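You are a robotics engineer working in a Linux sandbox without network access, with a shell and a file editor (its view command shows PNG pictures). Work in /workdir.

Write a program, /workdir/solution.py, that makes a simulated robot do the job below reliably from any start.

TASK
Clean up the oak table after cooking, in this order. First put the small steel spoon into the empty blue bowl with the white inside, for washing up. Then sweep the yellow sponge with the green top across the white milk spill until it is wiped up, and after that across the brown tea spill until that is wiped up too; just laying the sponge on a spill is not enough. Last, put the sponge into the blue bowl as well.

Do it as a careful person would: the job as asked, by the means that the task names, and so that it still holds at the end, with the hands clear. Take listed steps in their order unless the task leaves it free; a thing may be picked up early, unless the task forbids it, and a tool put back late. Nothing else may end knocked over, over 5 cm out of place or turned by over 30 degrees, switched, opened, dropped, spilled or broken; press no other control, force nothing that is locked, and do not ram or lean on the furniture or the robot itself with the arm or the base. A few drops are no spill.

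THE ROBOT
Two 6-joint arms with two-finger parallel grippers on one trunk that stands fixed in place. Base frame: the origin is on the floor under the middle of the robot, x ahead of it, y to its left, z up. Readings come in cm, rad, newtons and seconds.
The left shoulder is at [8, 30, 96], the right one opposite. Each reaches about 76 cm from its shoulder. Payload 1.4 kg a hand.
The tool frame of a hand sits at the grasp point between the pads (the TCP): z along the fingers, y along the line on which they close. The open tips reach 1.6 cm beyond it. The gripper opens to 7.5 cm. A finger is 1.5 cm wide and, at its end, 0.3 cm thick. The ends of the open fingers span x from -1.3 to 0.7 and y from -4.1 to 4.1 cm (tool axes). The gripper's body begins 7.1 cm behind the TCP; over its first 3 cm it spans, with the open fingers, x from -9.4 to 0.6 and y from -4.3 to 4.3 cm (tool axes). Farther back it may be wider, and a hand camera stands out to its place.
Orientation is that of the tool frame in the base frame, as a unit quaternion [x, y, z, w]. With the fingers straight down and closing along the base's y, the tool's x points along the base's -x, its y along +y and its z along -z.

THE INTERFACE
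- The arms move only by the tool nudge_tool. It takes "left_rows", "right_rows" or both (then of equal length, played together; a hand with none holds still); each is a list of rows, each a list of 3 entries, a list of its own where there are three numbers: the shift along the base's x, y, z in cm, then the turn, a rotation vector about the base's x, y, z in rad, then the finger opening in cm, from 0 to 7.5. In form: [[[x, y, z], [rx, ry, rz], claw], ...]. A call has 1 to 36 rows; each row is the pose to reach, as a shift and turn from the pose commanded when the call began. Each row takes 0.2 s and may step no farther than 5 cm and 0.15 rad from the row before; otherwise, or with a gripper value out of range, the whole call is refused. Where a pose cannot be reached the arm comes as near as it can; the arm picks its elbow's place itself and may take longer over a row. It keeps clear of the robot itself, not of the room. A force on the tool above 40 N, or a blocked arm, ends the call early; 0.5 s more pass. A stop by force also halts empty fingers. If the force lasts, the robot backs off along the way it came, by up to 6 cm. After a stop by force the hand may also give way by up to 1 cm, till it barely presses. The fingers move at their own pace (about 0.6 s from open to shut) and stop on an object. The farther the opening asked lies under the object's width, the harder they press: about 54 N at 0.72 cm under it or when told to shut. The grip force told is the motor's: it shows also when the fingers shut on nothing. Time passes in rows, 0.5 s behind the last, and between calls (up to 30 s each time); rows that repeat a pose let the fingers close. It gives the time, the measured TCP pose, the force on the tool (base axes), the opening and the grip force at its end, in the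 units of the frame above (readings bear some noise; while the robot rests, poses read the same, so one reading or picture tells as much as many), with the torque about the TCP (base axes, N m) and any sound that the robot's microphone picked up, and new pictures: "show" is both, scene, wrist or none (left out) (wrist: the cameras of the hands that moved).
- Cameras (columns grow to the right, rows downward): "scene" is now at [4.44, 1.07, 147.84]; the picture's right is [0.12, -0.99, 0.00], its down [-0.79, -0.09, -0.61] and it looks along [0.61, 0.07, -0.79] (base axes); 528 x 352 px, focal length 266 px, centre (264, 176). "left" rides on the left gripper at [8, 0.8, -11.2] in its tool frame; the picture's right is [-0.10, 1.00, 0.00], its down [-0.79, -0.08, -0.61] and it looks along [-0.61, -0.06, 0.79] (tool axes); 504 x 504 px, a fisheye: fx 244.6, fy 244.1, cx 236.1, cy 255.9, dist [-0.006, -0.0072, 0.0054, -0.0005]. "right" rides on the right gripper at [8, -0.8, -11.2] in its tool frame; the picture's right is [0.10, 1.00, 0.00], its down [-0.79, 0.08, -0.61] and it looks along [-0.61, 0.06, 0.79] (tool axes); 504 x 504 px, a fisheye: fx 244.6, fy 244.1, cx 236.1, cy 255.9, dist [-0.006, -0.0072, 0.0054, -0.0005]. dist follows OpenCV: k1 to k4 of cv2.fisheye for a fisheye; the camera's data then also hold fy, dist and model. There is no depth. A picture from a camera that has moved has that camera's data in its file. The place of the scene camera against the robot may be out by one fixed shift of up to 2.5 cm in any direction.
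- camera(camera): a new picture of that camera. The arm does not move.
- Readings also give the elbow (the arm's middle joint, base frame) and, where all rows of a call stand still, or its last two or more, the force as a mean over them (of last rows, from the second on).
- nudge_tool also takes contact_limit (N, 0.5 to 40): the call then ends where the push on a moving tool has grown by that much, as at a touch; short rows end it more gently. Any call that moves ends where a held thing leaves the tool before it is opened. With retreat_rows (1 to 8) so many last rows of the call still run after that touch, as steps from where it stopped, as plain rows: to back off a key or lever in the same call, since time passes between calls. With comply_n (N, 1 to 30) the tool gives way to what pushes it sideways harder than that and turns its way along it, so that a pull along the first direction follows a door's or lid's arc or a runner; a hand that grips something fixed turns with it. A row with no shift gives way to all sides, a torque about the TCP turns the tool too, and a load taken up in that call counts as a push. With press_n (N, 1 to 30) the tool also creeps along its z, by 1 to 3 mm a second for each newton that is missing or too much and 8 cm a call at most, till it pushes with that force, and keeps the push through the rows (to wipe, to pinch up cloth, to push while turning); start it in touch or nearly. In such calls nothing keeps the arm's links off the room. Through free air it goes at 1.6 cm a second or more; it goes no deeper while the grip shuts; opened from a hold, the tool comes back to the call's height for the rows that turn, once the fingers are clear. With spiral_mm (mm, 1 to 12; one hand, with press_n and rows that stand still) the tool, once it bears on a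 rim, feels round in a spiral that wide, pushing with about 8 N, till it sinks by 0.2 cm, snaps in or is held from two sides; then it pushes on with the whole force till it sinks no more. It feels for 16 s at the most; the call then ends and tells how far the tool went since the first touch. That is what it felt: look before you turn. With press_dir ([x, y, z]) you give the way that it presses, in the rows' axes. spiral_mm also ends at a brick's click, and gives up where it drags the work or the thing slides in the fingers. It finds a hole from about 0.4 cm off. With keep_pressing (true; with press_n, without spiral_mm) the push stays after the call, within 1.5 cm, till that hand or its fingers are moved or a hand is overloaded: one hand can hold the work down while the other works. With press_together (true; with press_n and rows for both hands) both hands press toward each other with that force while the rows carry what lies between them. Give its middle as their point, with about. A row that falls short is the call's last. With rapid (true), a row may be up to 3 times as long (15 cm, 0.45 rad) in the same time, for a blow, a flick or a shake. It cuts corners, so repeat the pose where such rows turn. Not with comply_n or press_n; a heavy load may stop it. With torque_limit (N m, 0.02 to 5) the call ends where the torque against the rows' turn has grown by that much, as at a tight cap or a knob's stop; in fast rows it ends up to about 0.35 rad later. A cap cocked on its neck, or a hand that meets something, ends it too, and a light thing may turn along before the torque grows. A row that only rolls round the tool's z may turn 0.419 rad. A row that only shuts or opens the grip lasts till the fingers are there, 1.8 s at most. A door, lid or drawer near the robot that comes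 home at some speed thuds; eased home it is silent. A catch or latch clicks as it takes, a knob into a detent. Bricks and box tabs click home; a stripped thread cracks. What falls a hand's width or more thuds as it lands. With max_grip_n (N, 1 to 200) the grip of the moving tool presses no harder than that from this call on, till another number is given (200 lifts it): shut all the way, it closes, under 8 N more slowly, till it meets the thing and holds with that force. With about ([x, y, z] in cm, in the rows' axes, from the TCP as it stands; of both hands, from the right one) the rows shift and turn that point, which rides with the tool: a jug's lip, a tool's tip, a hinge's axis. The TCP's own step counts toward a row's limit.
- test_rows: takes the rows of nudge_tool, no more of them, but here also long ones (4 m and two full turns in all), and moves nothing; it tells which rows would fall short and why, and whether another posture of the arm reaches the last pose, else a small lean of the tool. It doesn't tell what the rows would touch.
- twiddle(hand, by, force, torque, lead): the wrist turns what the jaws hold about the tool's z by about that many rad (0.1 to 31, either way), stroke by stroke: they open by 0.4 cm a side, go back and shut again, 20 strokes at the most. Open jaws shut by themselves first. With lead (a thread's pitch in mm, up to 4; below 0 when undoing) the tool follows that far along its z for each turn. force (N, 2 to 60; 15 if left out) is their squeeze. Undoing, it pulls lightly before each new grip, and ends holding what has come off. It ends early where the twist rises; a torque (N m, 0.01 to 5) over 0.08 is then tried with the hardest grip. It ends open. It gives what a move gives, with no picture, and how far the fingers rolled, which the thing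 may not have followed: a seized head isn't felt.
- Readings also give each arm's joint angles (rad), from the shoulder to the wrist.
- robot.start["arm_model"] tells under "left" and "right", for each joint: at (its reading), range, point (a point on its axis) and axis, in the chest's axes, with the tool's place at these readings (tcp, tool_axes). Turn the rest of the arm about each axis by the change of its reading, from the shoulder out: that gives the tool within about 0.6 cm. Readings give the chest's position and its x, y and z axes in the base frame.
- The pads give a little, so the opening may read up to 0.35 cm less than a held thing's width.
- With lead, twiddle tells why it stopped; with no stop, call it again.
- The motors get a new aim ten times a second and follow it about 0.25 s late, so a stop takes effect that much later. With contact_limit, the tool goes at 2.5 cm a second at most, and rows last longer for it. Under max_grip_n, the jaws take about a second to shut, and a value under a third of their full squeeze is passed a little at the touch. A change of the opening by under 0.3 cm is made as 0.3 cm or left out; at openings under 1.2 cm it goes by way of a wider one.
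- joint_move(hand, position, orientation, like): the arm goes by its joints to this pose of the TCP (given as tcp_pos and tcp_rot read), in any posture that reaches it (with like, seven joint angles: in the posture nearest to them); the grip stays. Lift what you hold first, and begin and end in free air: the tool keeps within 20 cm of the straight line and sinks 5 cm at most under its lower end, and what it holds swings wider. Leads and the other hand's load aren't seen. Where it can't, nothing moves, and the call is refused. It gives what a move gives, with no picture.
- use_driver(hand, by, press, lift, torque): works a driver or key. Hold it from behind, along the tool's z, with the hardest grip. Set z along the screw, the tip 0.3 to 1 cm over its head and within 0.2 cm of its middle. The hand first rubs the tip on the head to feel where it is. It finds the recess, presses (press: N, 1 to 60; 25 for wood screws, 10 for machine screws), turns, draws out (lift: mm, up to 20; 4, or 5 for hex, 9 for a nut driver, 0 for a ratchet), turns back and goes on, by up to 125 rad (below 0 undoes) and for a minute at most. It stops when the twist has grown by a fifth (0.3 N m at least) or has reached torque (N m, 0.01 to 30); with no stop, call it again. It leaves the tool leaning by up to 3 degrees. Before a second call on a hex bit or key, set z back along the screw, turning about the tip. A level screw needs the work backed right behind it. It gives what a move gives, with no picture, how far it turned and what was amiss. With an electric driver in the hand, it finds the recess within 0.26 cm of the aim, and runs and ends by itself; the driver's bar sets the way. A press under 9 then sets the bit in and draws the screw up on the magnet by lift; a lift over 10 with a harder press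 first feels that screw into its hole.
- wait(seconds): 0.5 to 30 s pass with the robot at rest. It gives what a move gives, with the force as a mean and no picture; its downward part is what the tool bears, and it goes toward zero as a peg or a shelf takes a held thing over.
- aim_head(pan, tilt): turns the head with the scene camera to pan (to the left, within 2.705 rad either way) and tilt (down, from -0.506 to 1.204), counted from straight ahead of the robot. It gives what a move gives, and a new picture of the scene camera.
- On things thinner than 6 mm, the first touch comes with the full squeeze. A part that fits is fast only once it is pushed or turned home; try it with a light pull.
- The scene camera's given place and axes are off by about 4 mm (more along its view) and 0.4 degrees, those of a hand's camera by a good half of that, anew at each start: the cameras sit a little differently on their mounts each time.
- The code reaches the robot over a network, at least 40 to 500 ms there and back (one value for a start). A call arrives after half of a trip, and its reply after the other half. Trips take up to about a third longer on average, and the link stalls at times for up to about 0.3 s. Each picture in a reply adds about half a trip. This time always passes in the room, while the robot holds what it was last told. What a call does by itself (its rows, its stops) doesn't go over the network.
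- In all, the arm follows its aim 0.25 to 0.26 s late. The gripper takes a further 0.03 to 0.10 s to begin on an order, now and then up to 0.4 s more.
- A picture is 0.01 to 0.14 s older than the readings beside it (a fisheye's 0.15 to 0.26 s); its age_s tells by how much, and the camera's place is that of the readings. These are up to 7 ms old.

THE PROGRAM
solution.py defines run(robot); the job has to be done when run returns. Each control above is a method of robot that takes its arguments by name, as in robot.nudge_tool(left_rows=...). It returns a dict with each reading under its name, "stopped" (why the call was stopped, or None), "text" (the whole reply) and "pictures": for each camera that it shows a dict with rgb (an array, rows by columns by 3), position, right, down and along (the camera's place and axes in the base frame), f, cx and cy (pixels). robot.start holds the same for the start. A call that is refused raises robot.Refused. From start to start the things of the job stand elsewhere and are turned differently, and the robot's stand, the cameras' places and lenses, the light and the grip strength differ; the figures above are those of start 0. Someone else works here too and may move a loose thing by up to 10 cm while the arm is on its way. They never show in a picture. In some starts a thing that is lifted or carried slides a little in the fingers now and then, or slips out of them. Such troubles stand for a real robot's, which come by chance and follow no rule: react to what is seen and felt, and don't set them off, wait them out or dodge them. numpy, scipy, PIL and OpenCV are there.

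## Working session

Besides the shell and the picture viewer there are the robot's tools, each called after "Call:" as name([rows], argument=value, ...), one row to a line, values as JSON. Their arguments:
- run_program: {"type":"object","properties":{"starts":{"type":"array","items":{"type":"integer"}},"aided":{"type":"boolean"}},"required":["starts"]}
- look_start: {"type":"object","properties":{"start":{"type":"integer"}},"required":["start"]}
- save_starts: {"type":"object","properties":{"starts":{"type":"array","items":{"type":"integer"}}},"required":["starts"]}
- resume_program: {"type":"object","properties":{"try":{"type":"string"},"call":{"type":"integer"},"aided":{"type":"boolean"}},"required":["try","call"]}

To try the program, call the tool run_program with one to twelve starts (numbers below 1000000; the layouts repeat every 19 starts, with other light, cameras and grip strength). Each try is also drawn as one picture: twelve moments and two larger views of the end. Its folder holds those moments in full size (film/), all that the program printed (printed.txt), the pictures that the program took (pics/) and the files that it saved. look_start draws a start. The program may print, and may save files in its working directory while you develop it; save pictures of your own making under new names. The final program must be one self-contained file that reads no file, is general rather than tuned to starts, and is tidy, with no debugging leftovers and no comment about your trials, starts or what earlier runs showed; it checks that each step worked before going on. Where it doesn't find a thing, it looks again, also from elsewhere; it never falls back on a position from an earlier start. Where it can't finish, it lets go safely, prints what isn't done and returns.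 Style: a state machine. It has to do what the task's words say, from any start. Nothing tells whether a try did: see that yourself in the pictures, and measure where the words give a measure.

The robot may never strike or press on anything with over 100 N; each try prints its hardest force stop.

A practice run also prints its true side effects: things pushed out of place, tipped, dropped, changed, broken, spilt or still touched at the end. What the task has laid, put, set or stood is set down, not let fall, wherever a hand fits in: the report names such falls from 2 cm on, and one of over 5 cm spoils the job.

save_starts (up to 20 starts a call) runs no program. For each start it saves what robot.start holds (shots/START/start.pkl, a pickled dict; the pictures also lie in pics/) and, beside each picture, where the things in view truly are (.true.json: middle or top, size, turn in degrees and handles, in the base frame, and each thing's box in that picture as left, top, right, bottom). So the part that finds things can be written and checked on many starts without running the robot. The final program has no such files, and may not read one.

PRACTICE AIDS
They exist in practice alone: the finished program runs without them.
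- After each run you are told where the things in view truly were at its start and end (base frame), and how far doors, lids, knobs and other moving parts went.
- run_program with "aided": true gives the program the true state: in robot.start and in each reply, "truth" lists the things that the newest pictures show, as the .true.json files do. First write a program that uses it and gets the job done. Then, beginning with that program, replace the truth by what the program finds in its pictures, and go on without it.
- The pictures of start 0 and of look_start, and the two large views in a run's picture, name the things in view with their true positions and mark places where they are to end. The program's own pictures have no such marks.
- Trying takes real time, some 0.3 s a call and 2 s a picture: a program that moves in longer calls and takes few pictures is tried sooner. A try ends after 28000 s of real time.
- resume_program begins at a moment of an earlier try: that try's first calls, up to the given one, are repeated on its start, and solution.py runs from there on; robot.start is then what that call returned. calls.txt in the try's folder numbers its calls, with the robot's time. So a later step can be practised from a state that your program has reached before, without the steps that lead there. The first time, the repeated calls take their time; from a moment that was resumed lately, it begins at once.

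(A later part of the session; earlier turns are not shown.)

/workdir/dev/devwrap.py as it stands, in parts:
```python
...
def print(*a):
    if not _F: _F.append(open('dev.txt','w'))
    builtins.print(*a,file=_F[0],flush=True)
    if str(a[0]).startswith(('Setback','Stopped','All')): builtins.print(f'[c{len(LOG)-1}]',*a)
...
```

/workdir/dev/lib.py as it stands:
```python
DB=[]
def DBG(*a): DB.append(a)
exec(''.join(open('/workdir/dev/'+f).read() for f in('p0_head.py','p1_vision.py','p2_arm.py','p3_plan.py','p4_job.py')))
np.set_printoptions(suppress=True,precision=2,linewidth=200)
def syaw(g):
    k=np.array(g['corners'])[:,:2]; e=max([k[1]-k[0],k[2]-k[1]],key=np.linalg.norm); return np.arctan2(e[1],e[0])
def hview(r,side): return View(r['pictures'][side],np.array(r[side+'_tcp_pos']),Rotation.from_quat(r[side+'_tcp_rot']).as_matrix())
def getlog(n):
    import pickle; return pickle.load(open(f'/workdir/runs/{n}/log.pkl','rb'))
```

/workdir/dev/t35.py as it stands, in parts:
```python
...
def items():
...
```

View /tmp/a.png

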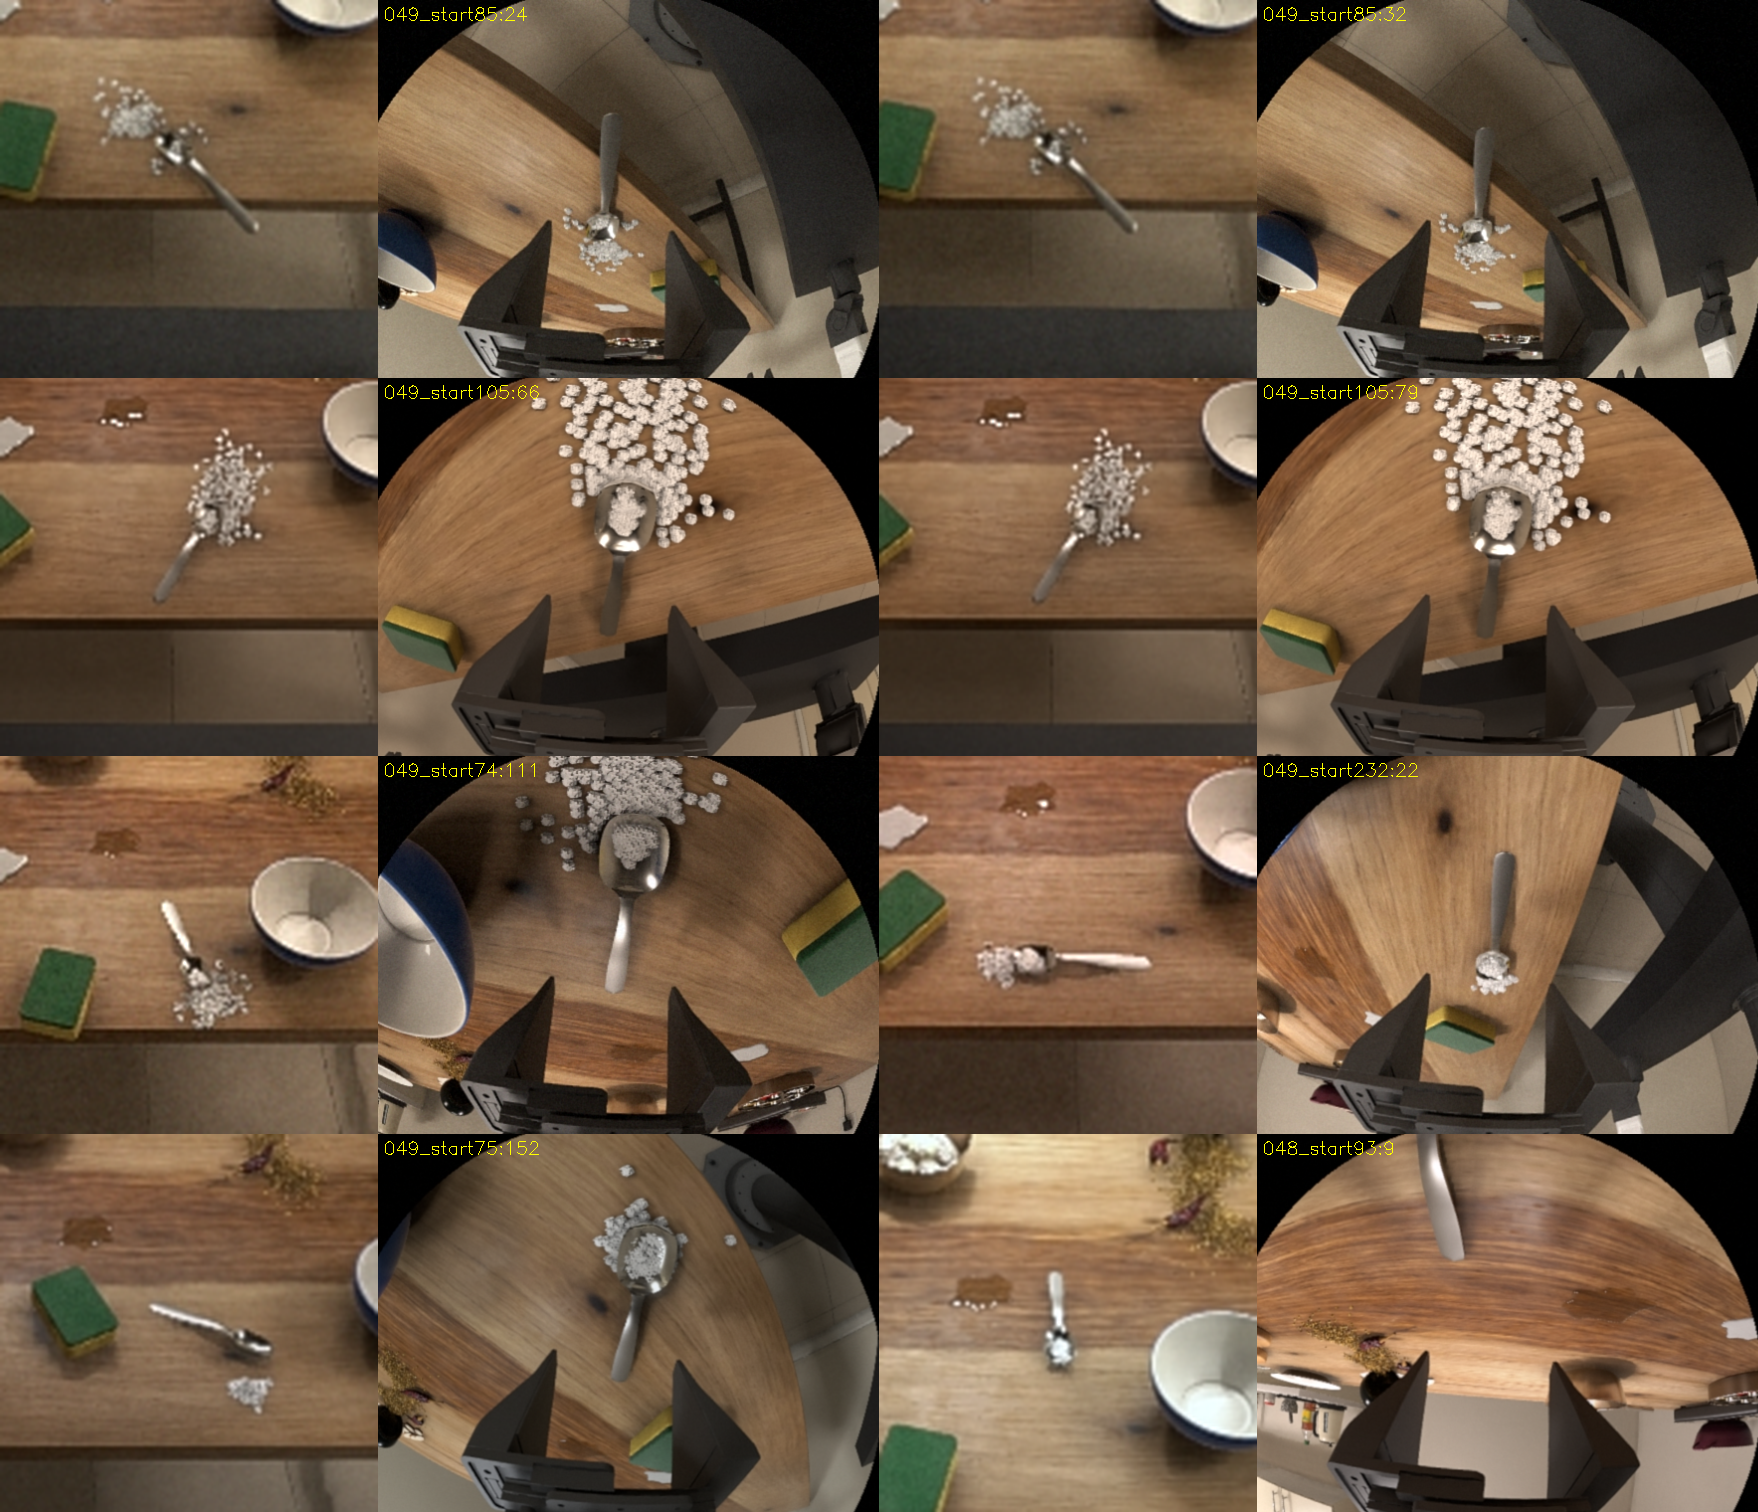

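Call:
run_program(starts=[209,211,214,215,216,218,220,222,224,225,226,227], aided=true)

```text
start 209: the program ran to its end; ended at 235 s after 119 calls; force stops 0; side effects: sponge was laid on the spill, not wiped over it; picture: runs/052_start209/film.png
truly, at the start (base frame, cm): steel spice spoon middle [43.5, 3.7, 85.6], turned 16.0 degrees; cereal bowl middle [50.5, -25.2, 88.4], turned -78.0 degrees; sponge middle [48.3, 24.6, 86.6]; salt cup middle [70.6, 45.2, 86.8], turned -90.0 degrees; red chilli powder cup middle [74.0, 38.3, 86.8], turned -90.0 degrees; round steel masala box middle [76.1, 44.3, 86.7], turned -90.0 degrees; turmeric cup middle [74.8, 51.1, 86.8], turned -90.0 degrees; coriander powder cup middle [80.7, 39.6, 86.8], turned -90.0 degrees; dry mango powder cup middle [80.6, 47.0, 86.8], turned -90.0 degrees; wooden tikki presser middle [73.0, -43.5, 90.8], turned -90.0 degrees
truly, at the end (base frame, cm): steel spice spoon middle [54.3, -12.7, 85.6], turned 34.0 degrees; cereal bowl middle [50.5, -25.2, 88.4], turned -78.0 degrees; sponge middle [48.3, 24.6, 86.6]
[c18] Setback 0 the spoon slipped out of the right hand

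start 211: the program ran to its end; ended at 189 s after 116 calls; force stops 0; side effects: sponge was laid on the spill, not wiped over it; picture: runs/052_start211/film.png
truly, at the start (base frame, cm): steel spice spoon middle [42.7, -1.5, 85.6], turned -88.0 degrees; cereal bowl middle [54.5, -30.2, 88.4], turned 159.0 degrees; sponge middle [44.7, 24.4, 86.6]; wooden tikki presser middle [73.0, -43.5, 90.8], turned -90.0 degrees; long dried red chilli middle [78.9, -21.5, 85.5], turned -90.0 degrees; salt cup middle [70.6, 45.2, 86.8], turned -90.0 degrees; red chilli powder cup middle [74.0, 38.3, 86.8], turned -90.0 degrees
truly, at the end (base frame, cm): steel spice spoon middle [53.2, -12.5, 85.6], turned -177.0 degrees; cereal bowl middle [54.5, -30.2, 88.4], turned 159.0 degrees; sponge middle [44.7, 24.4, 86.6]

start 214: the program ran to its end; ended at 275 s after 130 calls; force stops 0; side effects: sponge was laid on the spill, not wiped over it; picture: runs/052_start214/film.png
truly, at the start (base frame, cm): steel spice spoon middle [44.3, -17.2, 85.6], turned 145.0 degrees; cereal bowl middle [58.0, -35.8, 88.4], turned -55.0 degrees; sponge middle [40.1, 5.9, 86.6]; salt cup middle [65.6, 35.2, 86.8], turned -90.0 degrees; red chilli powder cup middle [69.0, 28.3, 86.8], turned -90.0 degrees; round steel masala box middle [71.1, 34.3, 86.7], turned -90.0 degrees; turmeric cup middle [69.8, 41.1, 86.8], turned -90.0 degrees; long dried red chilli middle [73.9, -31.5, 85.5], turned -90.0 degrees; coriander powder cup middle [75.7, 29.6, 86.8], turned -90.0 degrees; dry mango powder cup middle [75.6, 37.0, 86.8], turned -90.0 degrees; wooden tikki presser middle [68.0, -53.5, 90.8], turned -90.0 degrees
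truly, at the end (base frame, cm): steel spice spoon middle [47.4, -23.9, 85.6], turned 102.0 degrees; cereal bowl middle [58.0, -35.8, 88.4], turned -55.0 degrees; sponge middle [40.1, 5.9, 86.6]; wooden tikki presser middle [68.0, -53.5, 90.8], turned -90.0 degrees; salt cup middle [65.6, 35.2, 86.8], turned -90.0 degrees

start 215: the program ran to its end; ended at 247 s after 120 calls; force stops 0; side effects: sponge was laid on the spill, not wiped over it; picture: runs/052_start215/film.png
truly, at the start (base frame, cm): steel spice spoon middle [39.1, -7.1, 85.6], turned -85.0 degrees; cereal bowl middle [55.9, -34.7, 88.4], turned -158.0 degrees; sponge middle [50.7, 5.2, 86.6]; salt cup middle [70.6, 40.2, 86.8], turned -90.0 degrees; red chilli powder cup middle [74.0, 33.3, 86.8], turned -90.0 degrees; wooden tikki presser middle [73.0, -48.5, 90.8], turned -90.0 degrees; round steel masala box middle [76.1, 39.3, 86.7], turned -90.0 degrees; long dried red chilli middle [78.9, -26.5, 85.5], turned -90.0 degrees; turmeric cup middle [74.8, 46.1, 86.8], turned -90.0 degrees; coriander powder cup middle [80.7, 34.6, 86.8], turned -90.0 degrees; dry mango powder cup middle [80.6, 42.0, 86.8], turned -90.0 degrees
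truly, at the end (base frame, cm): steel spice spoon middle [51.4, -10.9, 85.7], turned 164.0 degrees; cereal bowl middle [55.9, -34.7, 88.4], turned -158.0 degrees; sponge middle [50.7, 5.2, 86.6]

start 216: the program ran to its end; ended at 219 s after 108 calls; force stops 0; side effects: sponge was laid on the spill, not wiped over it; picture: runs/052_start216/film.png
truly, at the start (base frame, cm): steel spice spoon middle [33.6, -15.2, 85.6], turned -82.0 degrees; cereal bowl middle [49.5, -13.8, 88.4], turned 71.0 degrees; sponge middle [40.4, 10.6, 86.6]; red chilli powder cup middle [64.0, 38.3, 86.8], turned -90.0 degrees; salt cup middle [60.6, 45.2, 86.8], turned -90.0 degrees; wooden tikki presser middle [63.0, -43.5, 90.8], turned -90.0 degrees; long dried red chilli middle [68.9, -21.5, 85.5], turned -90.0 degrees; round steel masala box middle [66.1, 44.3, 86.7], turned -90.0 degrees; coriander powder cup middle [70.7, 39.6, 86.8], turned -90.0 degrees; turmeric cup middle [64.8, 51.1, 86.8], turned -90.0 degrees; dry mango powder cup middle [70.6, 47.0, 86.8], turned -90.0 degrees; curled dried red chilli middle [79.3, -21.4, 85.7], turned -90.0 degrees; round wooden board middle [68.0, -61.0, 86.0], turned -70.0 degrees; boiled round knobbed arbi middle [77.5, 9.2, 88.4]; leaf-shaped steel bowl middle [78.0, 9.8, 87.6], turned -90.0 degrees; boiled oval cream arbi middle [80.3, 13.4, 87.1]
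truly, at the end (base frame, cm): steel spice spoon middle [37.1, -23.8, 85.6], turned -179.0 degrees; cereal bowl middle [49.5, -13.8, 88.4], turned 71.0 degrees; sponge middle [40.4, 10.6, 86.6]; salt cup middle [60.6, 45.2, 86.8], turned -90.0 degrees; wooden tikki presser middle [63.0, -43.5, 90.8], turned -90.0 degrees; red chilli powder cup middle [64.0, 38.3, 86.8], turned -90.0 degrees; turmeric cup middle [64.8, 51.1, 86.8], turned -90.0 degrees; round steel masala box middle [66.1, 44.3, 86.7], turned -90.0 degrees
[c16] Setback 0 the spoon slipped out of the right hand
[c87] Setback 2 the spoon slipped out of the right hand

start 218: the program ran to its end; ended at 228 s after 121 calls; force stops 0; side effects: sponge was laid on the spill, not wiped over it; picture: runs/052_start218/film.png
truly, at the start (base frame, cm): steel spice spoon middle [34.1, -3.1, 85.6], turned -117.0 degrees; cereal bowl middle [52.0, -23.8, 88.4], turned 175.0 degrees; sponge middle [31.8, 11.8, 86.6]; red chilli powder cup middle [64.0, 38.3, 86.8], turned -90.0 degrees; salt cup middle [60.6, 45.2, 86.8], turned -90.0 degrees; round steel masala box middle [66.1, 44.3, 86.7], turned -90.0 degrees; coriander powder cup middle [70.7, 39.6, 86.8], turned -90.0 degrees; turmeric cup middle [64.8, 51.1, 86.8], turned -90.0 degrees; wooden tikki presser middle [63.0, -43.5, 90.8], turned -90.0 degrees; dry mango powder cup middle [70.6, 47.0, 86.8], turned -90.0 degrees; long dried red chilli middle [68.9, -21.5, 85.5], turned -90.0 degrees; boiled round knobbed arbi middle [77.5, 9.2, 88.4]; leaf-shaped steel bowl middle [78.0, 9.8, 87.6], turned -90.0 degrees; boiled oval cream arbi middle [80.3, 13.4, 87.1]; boiled long tapered arbi middle [79.6, 11.0, 86.5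]
truly, at the end (base frame, cm): steel spice spoon middle [41.0, -11.7, 85.6], turned -129.0 degrees; cereal bowl middle [52.0, -23.8, 88.4], turned 175.0 degrees; sponge middle [31.8, 11.8, 86.6]; salt cup middle [60.6, 45.2, 86.8], turned -90.0 degrees; wooden tikki presser middle [63.0, -43.5, 90.8], turned -90.0 degrees; red chilli powder cup middle [64.0, 38.3, 86.8], turned -90.0 degrees; turmeric cup middle [64.8, 51.1, 86.8], turned -90.0 degrees; round steel masala box middle [66.1, 44.3, 86.7], turned -90.0 degrees

start 220: the program ran to its end; ended at 270 s after 127 calls; force stops 0; side effects: sponge was laid on the spill, not wiped over it; picture: runs/052_start220/film.png
truly, at the start (base frame, cm): steel spice spoon middle [42.1, 4.5, 85.5], turned 180.0 degrees; cereal bowl middle [51.4, -23.5, 88.4], turned -18.0 degrees; sponge middle [51.4, 16.9, 86.6]; red chilli powder cup middle [74.0, 48.3, 86.8], turned -90.0 degrees; salt cup middle [70.6, 55.2, 86.8], turned -90.0 degrees; wooden tikki presser middle [73.0, -33.5, 90.8], turned -90.0 degrees; round steel masala box middle [76.1, 54.3, 86.7], turned -90.0 degrees
truly, at the end (base frame, cm): steel spice spoon middle [51.2, -1.2, 85.6], turned 152.0 degrees; cereal bowl middle [51.4, -23.5, 88.4], turned -18.0 degrees; sponge middle [51.4, 16.9, 86.6]

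start 222: the program ran to its end; ended at 236 s after 121 calls; force stops 0; side effects: sponge was laid on the spill, not wiped over it; picture: runs/052_start222/film.png
truly, at the start (base frame, cm): steel spice spoon middle [34.5, -15.1, 85.6], turned -100.0 degrees; cereal bowl middle [52.2, -23.3, 88.4], turned 54.0 degrees; sponge middle [41.6, 13.4, 86.6]; salt cup middle [65.6, 45.2, 86.8], turned -90.0 degrees; red chilli powder cup middle [69.0, 38.3, 86.8], turned -90.0 degrees; round steel masala box middle [71.1, 44.3, 86.7], turned -90.0 degrees; turmeric cup middle [69.8, 51.1, 86.8], turned -90.0 degrees; coriander powder cup middle [75.7, 39.6, 86.8], turned -90.0 degrees; wooden tikki presser middle [68.0, -43.5, 90.8], turned -90.0 degrees; dry mango powder cup middle [75.6, 47.0, 86.8], turned -90.0 degrees; long dried red chilli middle [73.9, -21.5, 85.5], turned -90.0 degrees
truly, at the end (base frame, cm): steel spice spoon middle [39.9, -8.1, 85.6], turned 160.0 degrees; cereal bowl middle [52.2, -23.3, 88.4], turned 54.0 degrees; sponge middle [41.6, 13.4, 86.6]; salt cup middle [65.6, 45.2, 86.8], turned -90.0 degrees; wooden tikki presser middle [68.0, -43.5, 90.8], turned -90.0 degrees; red chilli powder cup middle [69.0, 38.3, 86.8], turned -90.0 degrees

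start 224: the program crashed; ended at 128 s after 68 calls; force stops 0; side effects: sponge was laid on the spill, not wiped over it; picture: runs/052_start224/film.png
truly, at the start (base frame, cm): steel spice spoon middle [34.2, -5.9, 85.6], turned -81.0 degrees; cereal bowl middle [59.9, -25.7, 88.4], turned 93.0 degrees; sponge middle [45.7, 21.2, 86.6]; salt cup middle [65.6, 40.2, 86.8], turned -90.0 degrees; red chilli powder cup middle [69.0, 33.3, 86.8], turned -90.0 degrees; round steel masala box middle [71.1, 39.3, 86.7], turned -90.0 degrees; wooden tikki presser middle [68.0, -48.5, 90.8], turned -90.0 degrees; long dried red chilli middle [73.9, -26.5, 85.5], turned -90.0 degrees; turmeric cup middle [69.8, 46.1, 86.8], turned -90.0 degrees; coriander powder cup middle [75.7, 34.6, 86.8], turned -90.0 degrees; dry mango powder cup middle [75.6, 42.0, 86.8], turned -90.0 degrees
truly, at the end (base frame, cm): steel spice spoon middle [41.1, -9.2, 85.6], turned -69.0 degrees; cereal bowl middle [59.9, -25.7, 88.4], turned 93.0 degrees; sponge middle [45.7, 21.2, 86.6]; long dried red chilli middle [73.9, -26.5, 85.5], turned -90.0 degrees; boiled plump grey arbi middle [79.7, 3.4, 86.7]; boiled stubby yellow arbi middle [79.6, 6.2, 86.6]; salt cup middle [65.6, 40.2, 86.8], turned -90.0 degrees; boiled round knobbed arbi middle [82.5, 4.2, 88.4]; leaf-shaped steel bowl middle [83.0, 4.8, 87.6], turned -90.0 degrees; boiled pear-shaped arbi middle [84.1, 1.8, 86.7]; turmeric cup middle [69.8, 46.1, 86.8], turned -90.0 degrees
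list(), self.opening] for shift, turn in zip(shifts, turns)])
    ~~~~~~~~~^^^^^^^^^^^^^^^^^^^^^^^^^^^^^^^^^^^^^^^^^^^^^^^^^^^^^^^^^^^^^^^^^^^^^^^^^^^^^^^^^^^^^^^^^^^^^^
  File "solution.py", line 694, in play
    reply = self.link.call("nudge_tool", **{f"{self.side}_rows": rows}, **options)
  File "solution.py", line 1467, in call
    r=_call(self,control,**k); _note(NOW[0],r)
  File "solution.py", line 600, in call
    raise Setback(f"{control} was refused: {refusal}") from refusal
<run_path>.Setback: nudge_tool was refused: row 1 steps farther than a row can; nothing moved

During handling of the above exception, another exception occurred:

Traceback (most recent call last):
  File "solution.py", line 598, in call
    reply = getattr(self.robot, control)(**arguments)
Refused: row 1 steps farther than a row can; nothing moved

The above exception was the direct cause of the following exception:

Traceback (most recent call last):
  File "solution.py", line 1495, in run
    try: _run(robot)
         ~~~~^^^^^^^
  File "solution.py", line 1558, in _run
    print('Setback data',n,str(e)[:50]); j.park()
                                         ~~~~~~^^
  File "solution.py", line 1149, in park
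    arm.travel(arm.rest)
    ~~~~~~~~~~^^^^^^^^^^
  File "solution.py", line 720, in travel
    self.follow(self.route(goal, obstacles, height), 3.5)
    ~~~~~~~~~~~^^^^^^^^^^^^^^^^^^^^^^^^^^^^^^^^^^^^^^^^^^
  File "solution.py", line 715, in follow
    self.play(lead + [[shift.tolist(), turn.tolist(), self.opening] for shift, turn in zip(shifts, turns)])
    ~~~~~~~~~^^^^^^^^^^^^^^^^^^^^^^^^^^^^^^^^^^^^^^^^^^^^^^^^^^^^^^^^^^^^^^^^^^^^^^^^^^^^^^^^^^^^^^^^^^^^^^
  File "solution.py", line 694, in play
    reply = self.link.call("nudge_tool", **{f"{self.side}_rows": rows}, **options)
  File "solution.py", line 1467, in call
    r=_call(self,control,**k); _note(NOW[0],r)
  File "solution.py", line 600, in call
    raise Setback(f"{control} was refused: {refusal}") from refusal
<run_path>.Setback: nudge_tool was refused: row 1 steps farther than a row can; nothing moved

start 225: the program ran to its end; ended at 286 s after 134 calls; force stops 0; side effects: sponge was laid on the spill, not wiped over it; picture: runs/052_start225/film.png
truly, at the start (base frame, cm): steel spice spoon middle [41.9, -7.7, 85.6], turned 108.0 degrees; cereal bowl middle [49.6, -30.2, 88.4], turned 36.0 degrees; sponge middle [47.7, 24.0, 86.6]; salt cup middle [70.6, 45.2, 86.8], turned -90.0 degrees; red chilli powder cup middle [74.0, 38.3, 86.8], turned -90.0 degrees; round steel masala box middle [76.1, 44.3, 86.7], turned -90.0 degrees; turmeric cup middle [74.8, 51.1, 86.8], turned -90.0 degrees; coriander powder cup middle [80.7, 39.6, 86.8], turned -90.0 degrees; dry mango powder cup middle [80.6, 47.0, 86.8], turned -90.0 degrees; wooden tikki presser middle [73.0, -43.5, 90.8], turned -90.0 degrees
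truly, at the end (base frame, cm): steel spice spoon middle [54.0, -8.0, 85.6], turned 27.0 degrees; cereal bowl middle [49.6, -30.2, 88.4], turned 36.0 degrees; sponge middle [47.7, 24.0, 86.6]

start 226: the program ran to its end; ended at 100 s after 53 calls; force stops 0; side effects: sponge was laid on the spill, not wiped over it; picture: runs/052_start226/film.png
truly, at the start (base frame, cm): steel spice spoon middle [62.1, -11.0, 85.6], turned -2.0 degrees; cereal bowl middle [49.2, -25.5, 88.4], turned -9.0 degrees; sponge middle [40.8, 3.7, 86.6]; salt cup middle [70.6, 40.2, 86.8], turned -90.0 degrees; red chilli powder cup middle [74.0, 33.3, 86.8], turned -90.0 degrees; round steel masala box middle [76.1, 39.3, 86.7], turned -90.0 degrees; turmeric cup middle [74.8, 46.1, 86.8], turned -90.0 degrees; coriander powder cup middle [80.7, 34.6, 86.8], turned -90.0 degrees; dry mango powder cup middle [80.6, 42.0, 86.8], turned -90.0 degrees
truly, at the end (base frame, cm): steel spice spoon middle [76.8, -5.2, 85.7], turned 25.0 degrees; cereal bowl middle [49.2, -25.5, 88.4], turned -9.0 degrees; sponge middle [40.8, 3.7, 86.6]
[c11] Setback 0 the spoon no longer lies well for this hold

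start 227: the program ran to its end; ended at 225 s after 113 calls; force stops 0; side effects: sponge was laid on the spill, not wiped over it; picture: runs/052_start227/film.png
truly, at the start (base frame, cm): steel spice spoon middle [35.1, 4.2, 85.6], turned 78.0 degrees; cereal bowl middle [46.8, -42.5, 88.4], turned -61.0 degrees; sponge middle [47.6, -5.5, 86.6]; salt cup middle [65.6, 35.2, 86.8], turned -90.0 degrees; red chilli powder cup middle [69.0, 28.3, 86.8], turned -90.0 degrees; round steel masala box middle [71.1, 34.3, 86.7], turned -90.0 degrees; turmeric cup middle [69.8, 41.1, 86.8], turned -90.0 degrees; coriander powder cup middle [75.7, 29.6, 86.8], turned -90.0 degrees; dry mango powder cup middle [75.6, 37.0, 86.8], turned -90.0 degrees; long dried red chilli middle [73.9, -31.5, 85.5], turned -90.0 degrees; wooden tikki presser middle [68.0, -53.5, 90.8], turned -90.0 degrees
truly, at the end (base frame, cm): steel spice spoon middle [37.3, 5.2, 85.6], turned 77.0 degrees; cereal bowl middle [46.8, -42.5, 88.4], turned -61.0 degrees; sponge middle [47.6, -5.5, 86.6]; salt cup middle [65.6, 35.2, 86.8], turned -90.0 degrees; wooden tikki presser middle [68.0, -53.5, 90.8], turned -90.0 degrees; turmeric cup middle [69.8, 41.1, 86.8], turned -90.0 degrees
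```

```bash
cd /workdir/dev; grep -v "^  spills\|^  seen bowl\|^  seen sponge\|# bowl\|# chang" ../runs/052_start226/dev.txt | cut -c1-200 | sed -n 7,22p; python3 - <<'E'
from lib import *
L=getlog('052_start226'); last=None
for i,(tag,r) in enumerate(L):
    t=[x for x in r.get('truth') or [] if x['name']=='steel spice spoon']
    if t and (last is None or np.abs(np.array(t[0]['centre'])-last).max()>0.5): last=np.array(t[0]['centre']); print(i,tag,last,t[0]['yaw'],r.get('right_tcp_pos'),r.get('right_opening'))
E
tail -9 ../runs/052_start224/dev.txt | cut -c1-220; python3 - <<'E'
import sys; sys.path.insert(0,'/workdir/dev')
from lib import *
L=getlog('052_start224')
for tag,r in L[-7:]:
    print({k:v for k,v in r.items() if 'joint' in k}, r['text'][:0])
print([(j['range']) for j in L[0][1]['arm_model']['right']['joints']] if 'joints' in L[0][1]['arm_model']['right'] else L[0][1]['arm_model']['right'])
E
```

```text
  seen spoon [ 62.8 -11.5] -2   err [ 0.7 -0.5] z85.6
  hold spoon right turn 0.0 lean 45 along 2.3 skew 0.0 Hold False
STATE pick call 4 spoon
    c5 t17.6 r n22 d[33.6 34.  -7.2] -> [ 61.61 -11.16  94.81] h-2 l45 F[12.9, 4.3, 2.3] j1.01 op7.49 g0.1  
    c7 t19.5 r n4 d[ 2.8  0.1 -1.8] -> [ 64.37 -10.76  94.56] h-2 l47 F[2.9, 1.6, 1.5] j0.83 op7.49 g0.1  
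    c8 t21.0 r n4 d[ 0.  -0.3 -3.3] -> [ 64.44 -11.    91.61] h-3 l46 F[2.4, 1.6, 3.1] j0.89 op7.49 g0.0  
STATE pick call 9 spoon
    c10 t26.8 r n24 d[ 1.1 -4.2  3.7] -> [ 65.53 -15.37  95.39] h-4 l45 F[0.8, -0.2, 3.0] j0.75 op7.49 g0.1  
Setback 0 the spoon no longer lies well for this hold
STATE recover call 11 spoon
    c12 t33.8 r n30 d[-37.5 -29.6   7.6] -> [ 27.93 -45.03 101.5 ] h-28 l16 F[0.7, 0.8, -4.1] j1.77 op7.49 g0.1  
    c13 t34.8 r n2 d[0.1 0.  1.5] -> [ 28.12 -45.07 103.05] h-29 l17 F[-0.5, 1.1, -2.5] j1.72 op7.49 g0.1  
    c16 t41.5 r n15 d[27.7 31.  -1.8] -> [ 55.69 -14.14 102.04] h-6 l50 F[-2.0, -2.0, -0.7] j1.33 op7.49 g0.1  
    c18 t43.1 r n3 d[ 4.  -0.5 -2.7] -> [ 59.69 -14.34  99.86] h-5 l49 F[-3.8, -1.2, 1.1] j1.19 op7.49 g0.1  
    c20 t44.9 r n4 d[ 3.  -0.5 -1.5] -> [ 62.76 -14.77  98.07] h-5 l49 F[-11.1, -3.7, -2.5] j1.05 op7.49 g0.1  
    c21 t45.9 r n2 d[-0.  -0.1 -1.2] -> [ 62.88 -14.88  97.31] h-4 l49 F[-4.1, -1.5, 0.2] j1.06 op7.49 g0.0  
0 start [ 62.1 -11.   85.6] -2.0 [30.71, -30.26, 88.45] 7.49
8 pick [ 66.9 -14.9  85.6] -4.0 [64.44, -11.0, 91.61] 7.49
45 grip [ 67.  -15.8  86.2] -11.0 [63.5, -14.66, 87.44] 1.01
46 grip [ 66.5 -16.3  87.8] -14.0 [63.03, -14.88, 88.96] 0.7
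47 grip [ 66.6 -16.3  89. ] -14.0 [63.15, -14.89, 90.14] 0.7
48 carry [ 65.7 -16.6  97.7] -14.0 [62.26, -15.09, 98.82] 0.7
49 carry [ 66.1 -16.3  99.9] -12.0 [62.35, -15.12, 99.16] 0.7
50 carry [76.8 -5.2 85.7] 25.0 [68.7, -7.85, 100.68] 3.5
    c60 t119.3 r n6 d[4.9 0.7 2.8] -> [ 42.95 -10.08  94.11] h-250 l40 F[0.9, 1.1, 0.7] j1.31 op1.22 g58.5  
    c61 t120.7 r n4 d[0. 0. 0.] -> [ 42.83 -10.21  93.76] h-250 l28 F[0.4, 0.2, -1.2] j1.25 op1.22 g59.2  
    c62 t122.5 r n6 d[-1.4  0.3  0. ] -> [41.5  -9.82 93.49] h-250 l28 F[5.0, 1.1, 1.0] j1.33 op3.52 g0.1  
STATE recover call 62 spoon
    c63 t124.2 r n5 d[0 0 0] -> [41.45 -9.78 93.48] h-250 l28 F[2.8, 1.5, 0.1] j1.33 op4.52 g0.1  
    c64 t126.2 r n7 d[0. 0. 6.] -> [ 43.17  -9.08 100.18] h-250 l28 F[-5.3, -2.3, -3.2] j1.10 op4.52 g0.1  
    c65 t127.0 r n21 d[  0.6 -10.6   0.9] -> [ 44.03  -8.68 100.03] h-250 l28 F[-7.7, -1.6, -6.9] j1.06 op4.52 g0.0  ['right hand out of reach, approached as far as the arm can']
Setback data 1 nudge_tool was refused: row 1 steps farther than a
    c66 t127.9 r n22 d[ 0.6 -7.6  1. ] -> [ 44.03  -8.64 100.06] h-250 l28 F[-1.3, 1.0, -2.6] j1.06 op4.52 g0.0  ['right hand out of reach, approached as far as the arm can']
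{'left_joint angles': [-0.606, -0.113, 0.0, 1.707, 1.244, 1.545, -0.099], 'right_joint angles': [0.319, 0.553, 0.0, 1.311, 1.271, 0.873, -1.606], "right joints allow a turn about the tool's z of": [3.84, -0.349]} 
{'left_joint angles': [-0.606, -0.113, 0.0, 1.707, 1.244, 1.545, -0.099], 'right_joint angles': [0.4, 0.572, 0.0, 1.248, 1.306, 1.087, -1.515], "right joints allow a turn about the tool's z of": [3.665, -0.524]} 
{'left_joint angles': [-0.606, -0.113, 0.0, 1.707, 1.244, 1.545, -0.099], 'right_joint angles': [0.422, 0.531, 0.0, 1.326, 1.265, 1.087, -1.489], "right joints allow a turn about the tool's z of": [3.665, -0.524]} 
{'left_joint angles': [-0.606, -0.113, 0.0, 1.707, 1.244, 1.545, -0.099], 'right_joint angles': [0.424, 0.531, 0.0, 1.326, 1.265, 1.087, -1.489], "right joints allow a turn about the tool's z of": [3.665, -0.524]} 
{'left_joint angles': [-0.606, -0.113, 0.0, 1.707, 1.244, 1.545, -0.099], 'right_joint angles': [0.422, 0.508, 0.0, 1.1, 1.396, 1.087, -1.485], "right joints allow a turn about the tool's z of": [0.524, -0.524]} 
{'left_joint angles': [-0.606, -0.113, 0.0, 1.707, 1.244, 1.545, -0.099], 'right_joint angles': [0.422, 0.538, 0.0, 1.061, 1.393, 1.086, -1.485], "right joints allow a turn about the tool's z of": [0.0, -0.524]} 
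{'left_joint angles': [-0.606, -0.113, 0.0, 1.707, 1.244, 1.545, -0.099], 'right_joint angles': [0.424, 0.539, 0.0, 1.059, 1.395, 1.087, -1.485], "right joints allow a turn about the tool's z of": [0.0, -0.524]} 
{'at': [-0.00419, 0.46967, 0.0, 1.63049, 1.03934, 1.56347, -0.00611], 'range': [[-2.58309, 3.01942], [-1.53589, 2.05949], [0.0, 0.0], [0.03491, 3.05433], [-1.53589, 1.53589], [0.03491, 3.10669], [-2.05949, 2.05949]], 'point': [[6.0, -30.0, -4.09], [8.0, -30.01, 0.0], [8.0, -30.01, 0.0], [19.95, -30.06, 23.54], [44.12, -30.16, 16.35], [48.09, -30.18, 8.95], [44.15, -30.13, 5.42]], 'axis': [[0.0, 0.0, 1.0], [0.0042, 1.0, 0.0], [0.0, 0.0, 0.0], [0.0042, 1.0, 0.0], [0.0042, 1.0, 0.0], [-1.0, 0.0042, -0.0019], [0.002, 0.0074, -1.0]], 'slides': [False, False, False, False, False, False, False], 'tcp': [39.77, -30.05, -7.69], 'tool_axes': [[-1.0, -0.002, -0.002], [-0.002, 1.0, 0.0074], [0.002, 0.0074, -1.0]]}
```

```bash
cd /workdir/dev; ls; wc -l p*.py; cat build.sh; cat p0_head.py
```

```text
build.sh
common.py
devwrap.py
ds.py
e.py
ends.py
ev.py
exp1.py
exp2.py
exp3.py
exp4.py
exp5.py
explib.py
fe.py
final_v2.txt
final_v3.txt
gt.pkl
hands.pkl
kin.py
lib.py
mc.py
mc2.py
mkexp.sh
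mont.py
p0_head.py
p1_vision.py
p2_arm.py
p3_plan.py
p4_job.py
pics.py
sp.py
spills.pkl
spv.py
sub.py
t1.py
t10.py
t11.py
t12.py
t13.py
t14.py
t15.py
t16.py
t17.py
t18.py
t19.py
t2.py
t20.py
t21.py
t22.py
t23.py
t24.py
t3.py
t30.py
t31.py
t32.py
t33.py
t34.py
t35.py
t36.py
t37.py
t38.py
t39.py
t4.py
t40.py
t41.py
t42.py
t43.py
t44.py
t45.py
t46.py
t47.py
t48.py
t49.py
t5.py
t50.py
t51.py
t52.py
t53.py
t54.py
t55.py
t56.py
t57.py
t58.py
t59.py
t6.py
t60.py
t61.py
t62.py
t63.py
t64.py
t7.py
t8.py
t9.py
th.py
tp.py
tv.py
wiped.pkl
x1.py
x2.py
  121 p0_head.py
  424 p1_vision.py
  323 p2_arm.py
  199 p3_plan.py
  380 p4_job.py
   14 pics.py
 1461 total
#!/bin/bash
cd /workdir/dev
if [ "$1" = final ]; then cat p0_head.py p1_vision.py p2_arm.py p3_plan.py p4_job.py | grep -v '^ *DBG(' > ../solution.py
else cat p0_head.py p1_vision.py p2_arm.py p3_plan.py p4_job.py devwrap.py > ../solution.py; fi
python3 -m pyflakes ../solution.py 2>/dev/null; python3 -m py_compile ../solution.py && wc -l ../solution.py; rm -rf ../__pycache__
"""Clean up the table: spoon into the bowl, wipe up the milk, then the tea, sponge into the bowl.

A state machine. SURVEY looks at the table with both hands parked and picks the next open step;
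the other states each do one move of that step, check it, and lead back to SURVEY.
Lengths are in cm and angles in rad, in the base frame. A hand pose is (x, y, z, heading, lean):
the fingers close level, across the heading, and lean from straight down toward the heading.
"""
from collections import Counter
from contextlib import suppress
from dataclasses import dataclass, replace
from enum import Enum, auto

import cv2
import numpy as np
from scipy.ndimage import gaussian_filter1d, map_coordinates
from scipy.optimize import least_squares
from scipy.spatial import ConvexHull, QhullError
from scipy.spatial.transform import Rotation

STEPS = {"spoon": "put the spoon into the bowl", "milk": "wipe up the milk",
         "tea": "wipe up the tea", "sponge": "put the sponge into the bowl"}
SPILLS = ("milk", "tea")
HEAD_POSES = ((0.0, 0.95), (0.0, 0.8), (0.35, 0.9), (-0.35, 0.9), (0.0, 1.15))

TABLE = 85.0                            # nominal height of the top; touch and sight refine it
ZONE = ((20.0, 80.0), (-58.0, 50.0))    # x and y range that the hands can work in
BOWL_RADIUS, BOWL_HEIGHT = 7.4, 6.8
SPONGE_LENGTH, SPONGE_WIDTH, SPONGE_HEIGHT = 9.0, 6.0, 3.2
SPONGE_PAD = 0.7                        # thickness of the green top
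SPOON_LENGTH = 14.0
HANDLE, SPOON_ENDS = 2.3, (-4.6, 4.6)   # places to grip the spoon, from its middle
OAK = (0.26, 0.33)                      # log of red over green, and of green over blue
OPEN = 7.5                              # widest opening of the fingers
TIPS = 1.6                              # height of the TCP when the finger tips touch the table
CRUISE, CARRY = 15.0, 2.5               # heights over the table: of an empty hand, of what is carried
MAX_LEAN = 0.79                         # beyond this the hand's camera comes too near the table
STROKE, LANES = 9, (-1.0, -3.4, 1.4)    # a wipe goes this far to each side of a spill, and so far ahead of it
CREEP = 2.2                             # how far the soft joints let a pressing hand slide ahead
WIPE_FORCE = 3
HOPELESS = -0.2                         # the ease below which a pose is not tried
GENTLE_GRIP, SPONGE_GRIP, FULL_GRIP = 3, 8, 200
FINGER_BALLS = np.array([[-0.3, 0.1, 0.9, 0.7], [-1.2, 0.5, -2.5, 1.4], [-0.8, 1.3, -5.8, 1.4],
                         [-4.5, 1.3, -6.2, 1.4], [-8, 1.3, -7, 1.4]])
BODY_BALLS = np.array([[-1, 3, -8.5, 1.5], [-8, 3, -8.5, 1.5]])
CAMERA_BALLS = np.array([[4, 0, -11, 2], [8, 0, -11.2, 2.8]])
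FINGER_EDGE = np.linspace([-0.9, 0, 1.1], [-2.7, 0, -1.2], 12)      # a pad's far edge, in the tool frame
MOUNT_ERRORS = np.linspace(-0.9, 0.9, 46)                           # how far sideways a hand's camera may be out
UP = np.array([0.0, 0.0, 1.0])
FAILED_FITS = (ValueError, IndexError, QhullError)      # what a fit raises when it has too little to go by


class Setback(Exception):
    """A move did not work out: make the hands safe and look again."""


class Stuck(Exception):
    """The job cannot be carried on."""


@dataclass
class Thing:
    """Where something lies: its middle on the table top, and the way its length (a spoon's handle) points."""
    at: np.ndarray
    yaw: float = 0.0
    on_side: bool = False
    in_bowl: bool = False


# ---------------------------------------------------------------- geometry

def wrap(angle):
    return (angle + np.pi) % (2 * np.pi) - np.pi


def bearing(angle):
    """Level unit vectors at these angles from the base's x."""
    angle = np.asarray(angle, float)
    return np.stack([np.cos(angle), np.sin(angle), np.zeros_like(angle)], -1)


def azimuth(vector):
    return np.arctan2(vector[..., 1], vector[..., 0])


def apart(a, b):
    """Level distance."""
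    return np.linalg.norm((a - b)[..., :2], axis=-1)


def on_table(x, y):
    return np.array([x, y, TABLE])


def ring(radius, count):
    return radius * bearing(np.arange(count) * 2 * np.pi / count)


def laid_out(points, at, yaw):
    """Points of a thing's own frame, for the thing at these places and yaws: shape (..., points, 3)."""
    along, across = bearing(yaw)[..., None, :], bearing(yaw + np.pi / 2)[..., None, :]
    return at[..., None, :] + points[:, :1] * along + points[:, 1:2] * across + points[:, 2:] * UP


def rounded_box(length, width, heights, corner):
    """Points whose hull is an upright box with rounded corners."""
    angles = (np.arange(4)[:, None] + np.linspace(0, 1, 5)).ravel() * np.pi / 2
    signs = np.repeat([[1, 1, 0], [-1, 1, 0], [-1, -1, 0], [1, -1, 0]], 5, axis=0)
    outline = signs * [length / 2 - corner, width / 2 - corner, 0] + corner * bearing(angles)
    return np.vstack([outline + height * UP for height in heights])


def spoon_shapes():
    """Points whose hulls are the spoon's head, heaped with salt, and its handle."""
    oval = ring(1.0, 24)
    oval = np.sign(oval) * np.abs(oval) ** 0.75 * [2.25, 1.67, 0]
    layers = (0.37, 0.2), (1.0, 0.9), (0.3, 1.65)
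    head = np.vstack([oval * share + [-4.75, 0, height] for share, height in layers])
    side = np.array([[-2.7, 0.32, 1.27], [2.4, 0.69, 0.8], [6.3, 0.79, 0.23], [7, 0.45, 0.23]])
    return head, np.vstack([side, side * [1, -1, 1]])
```

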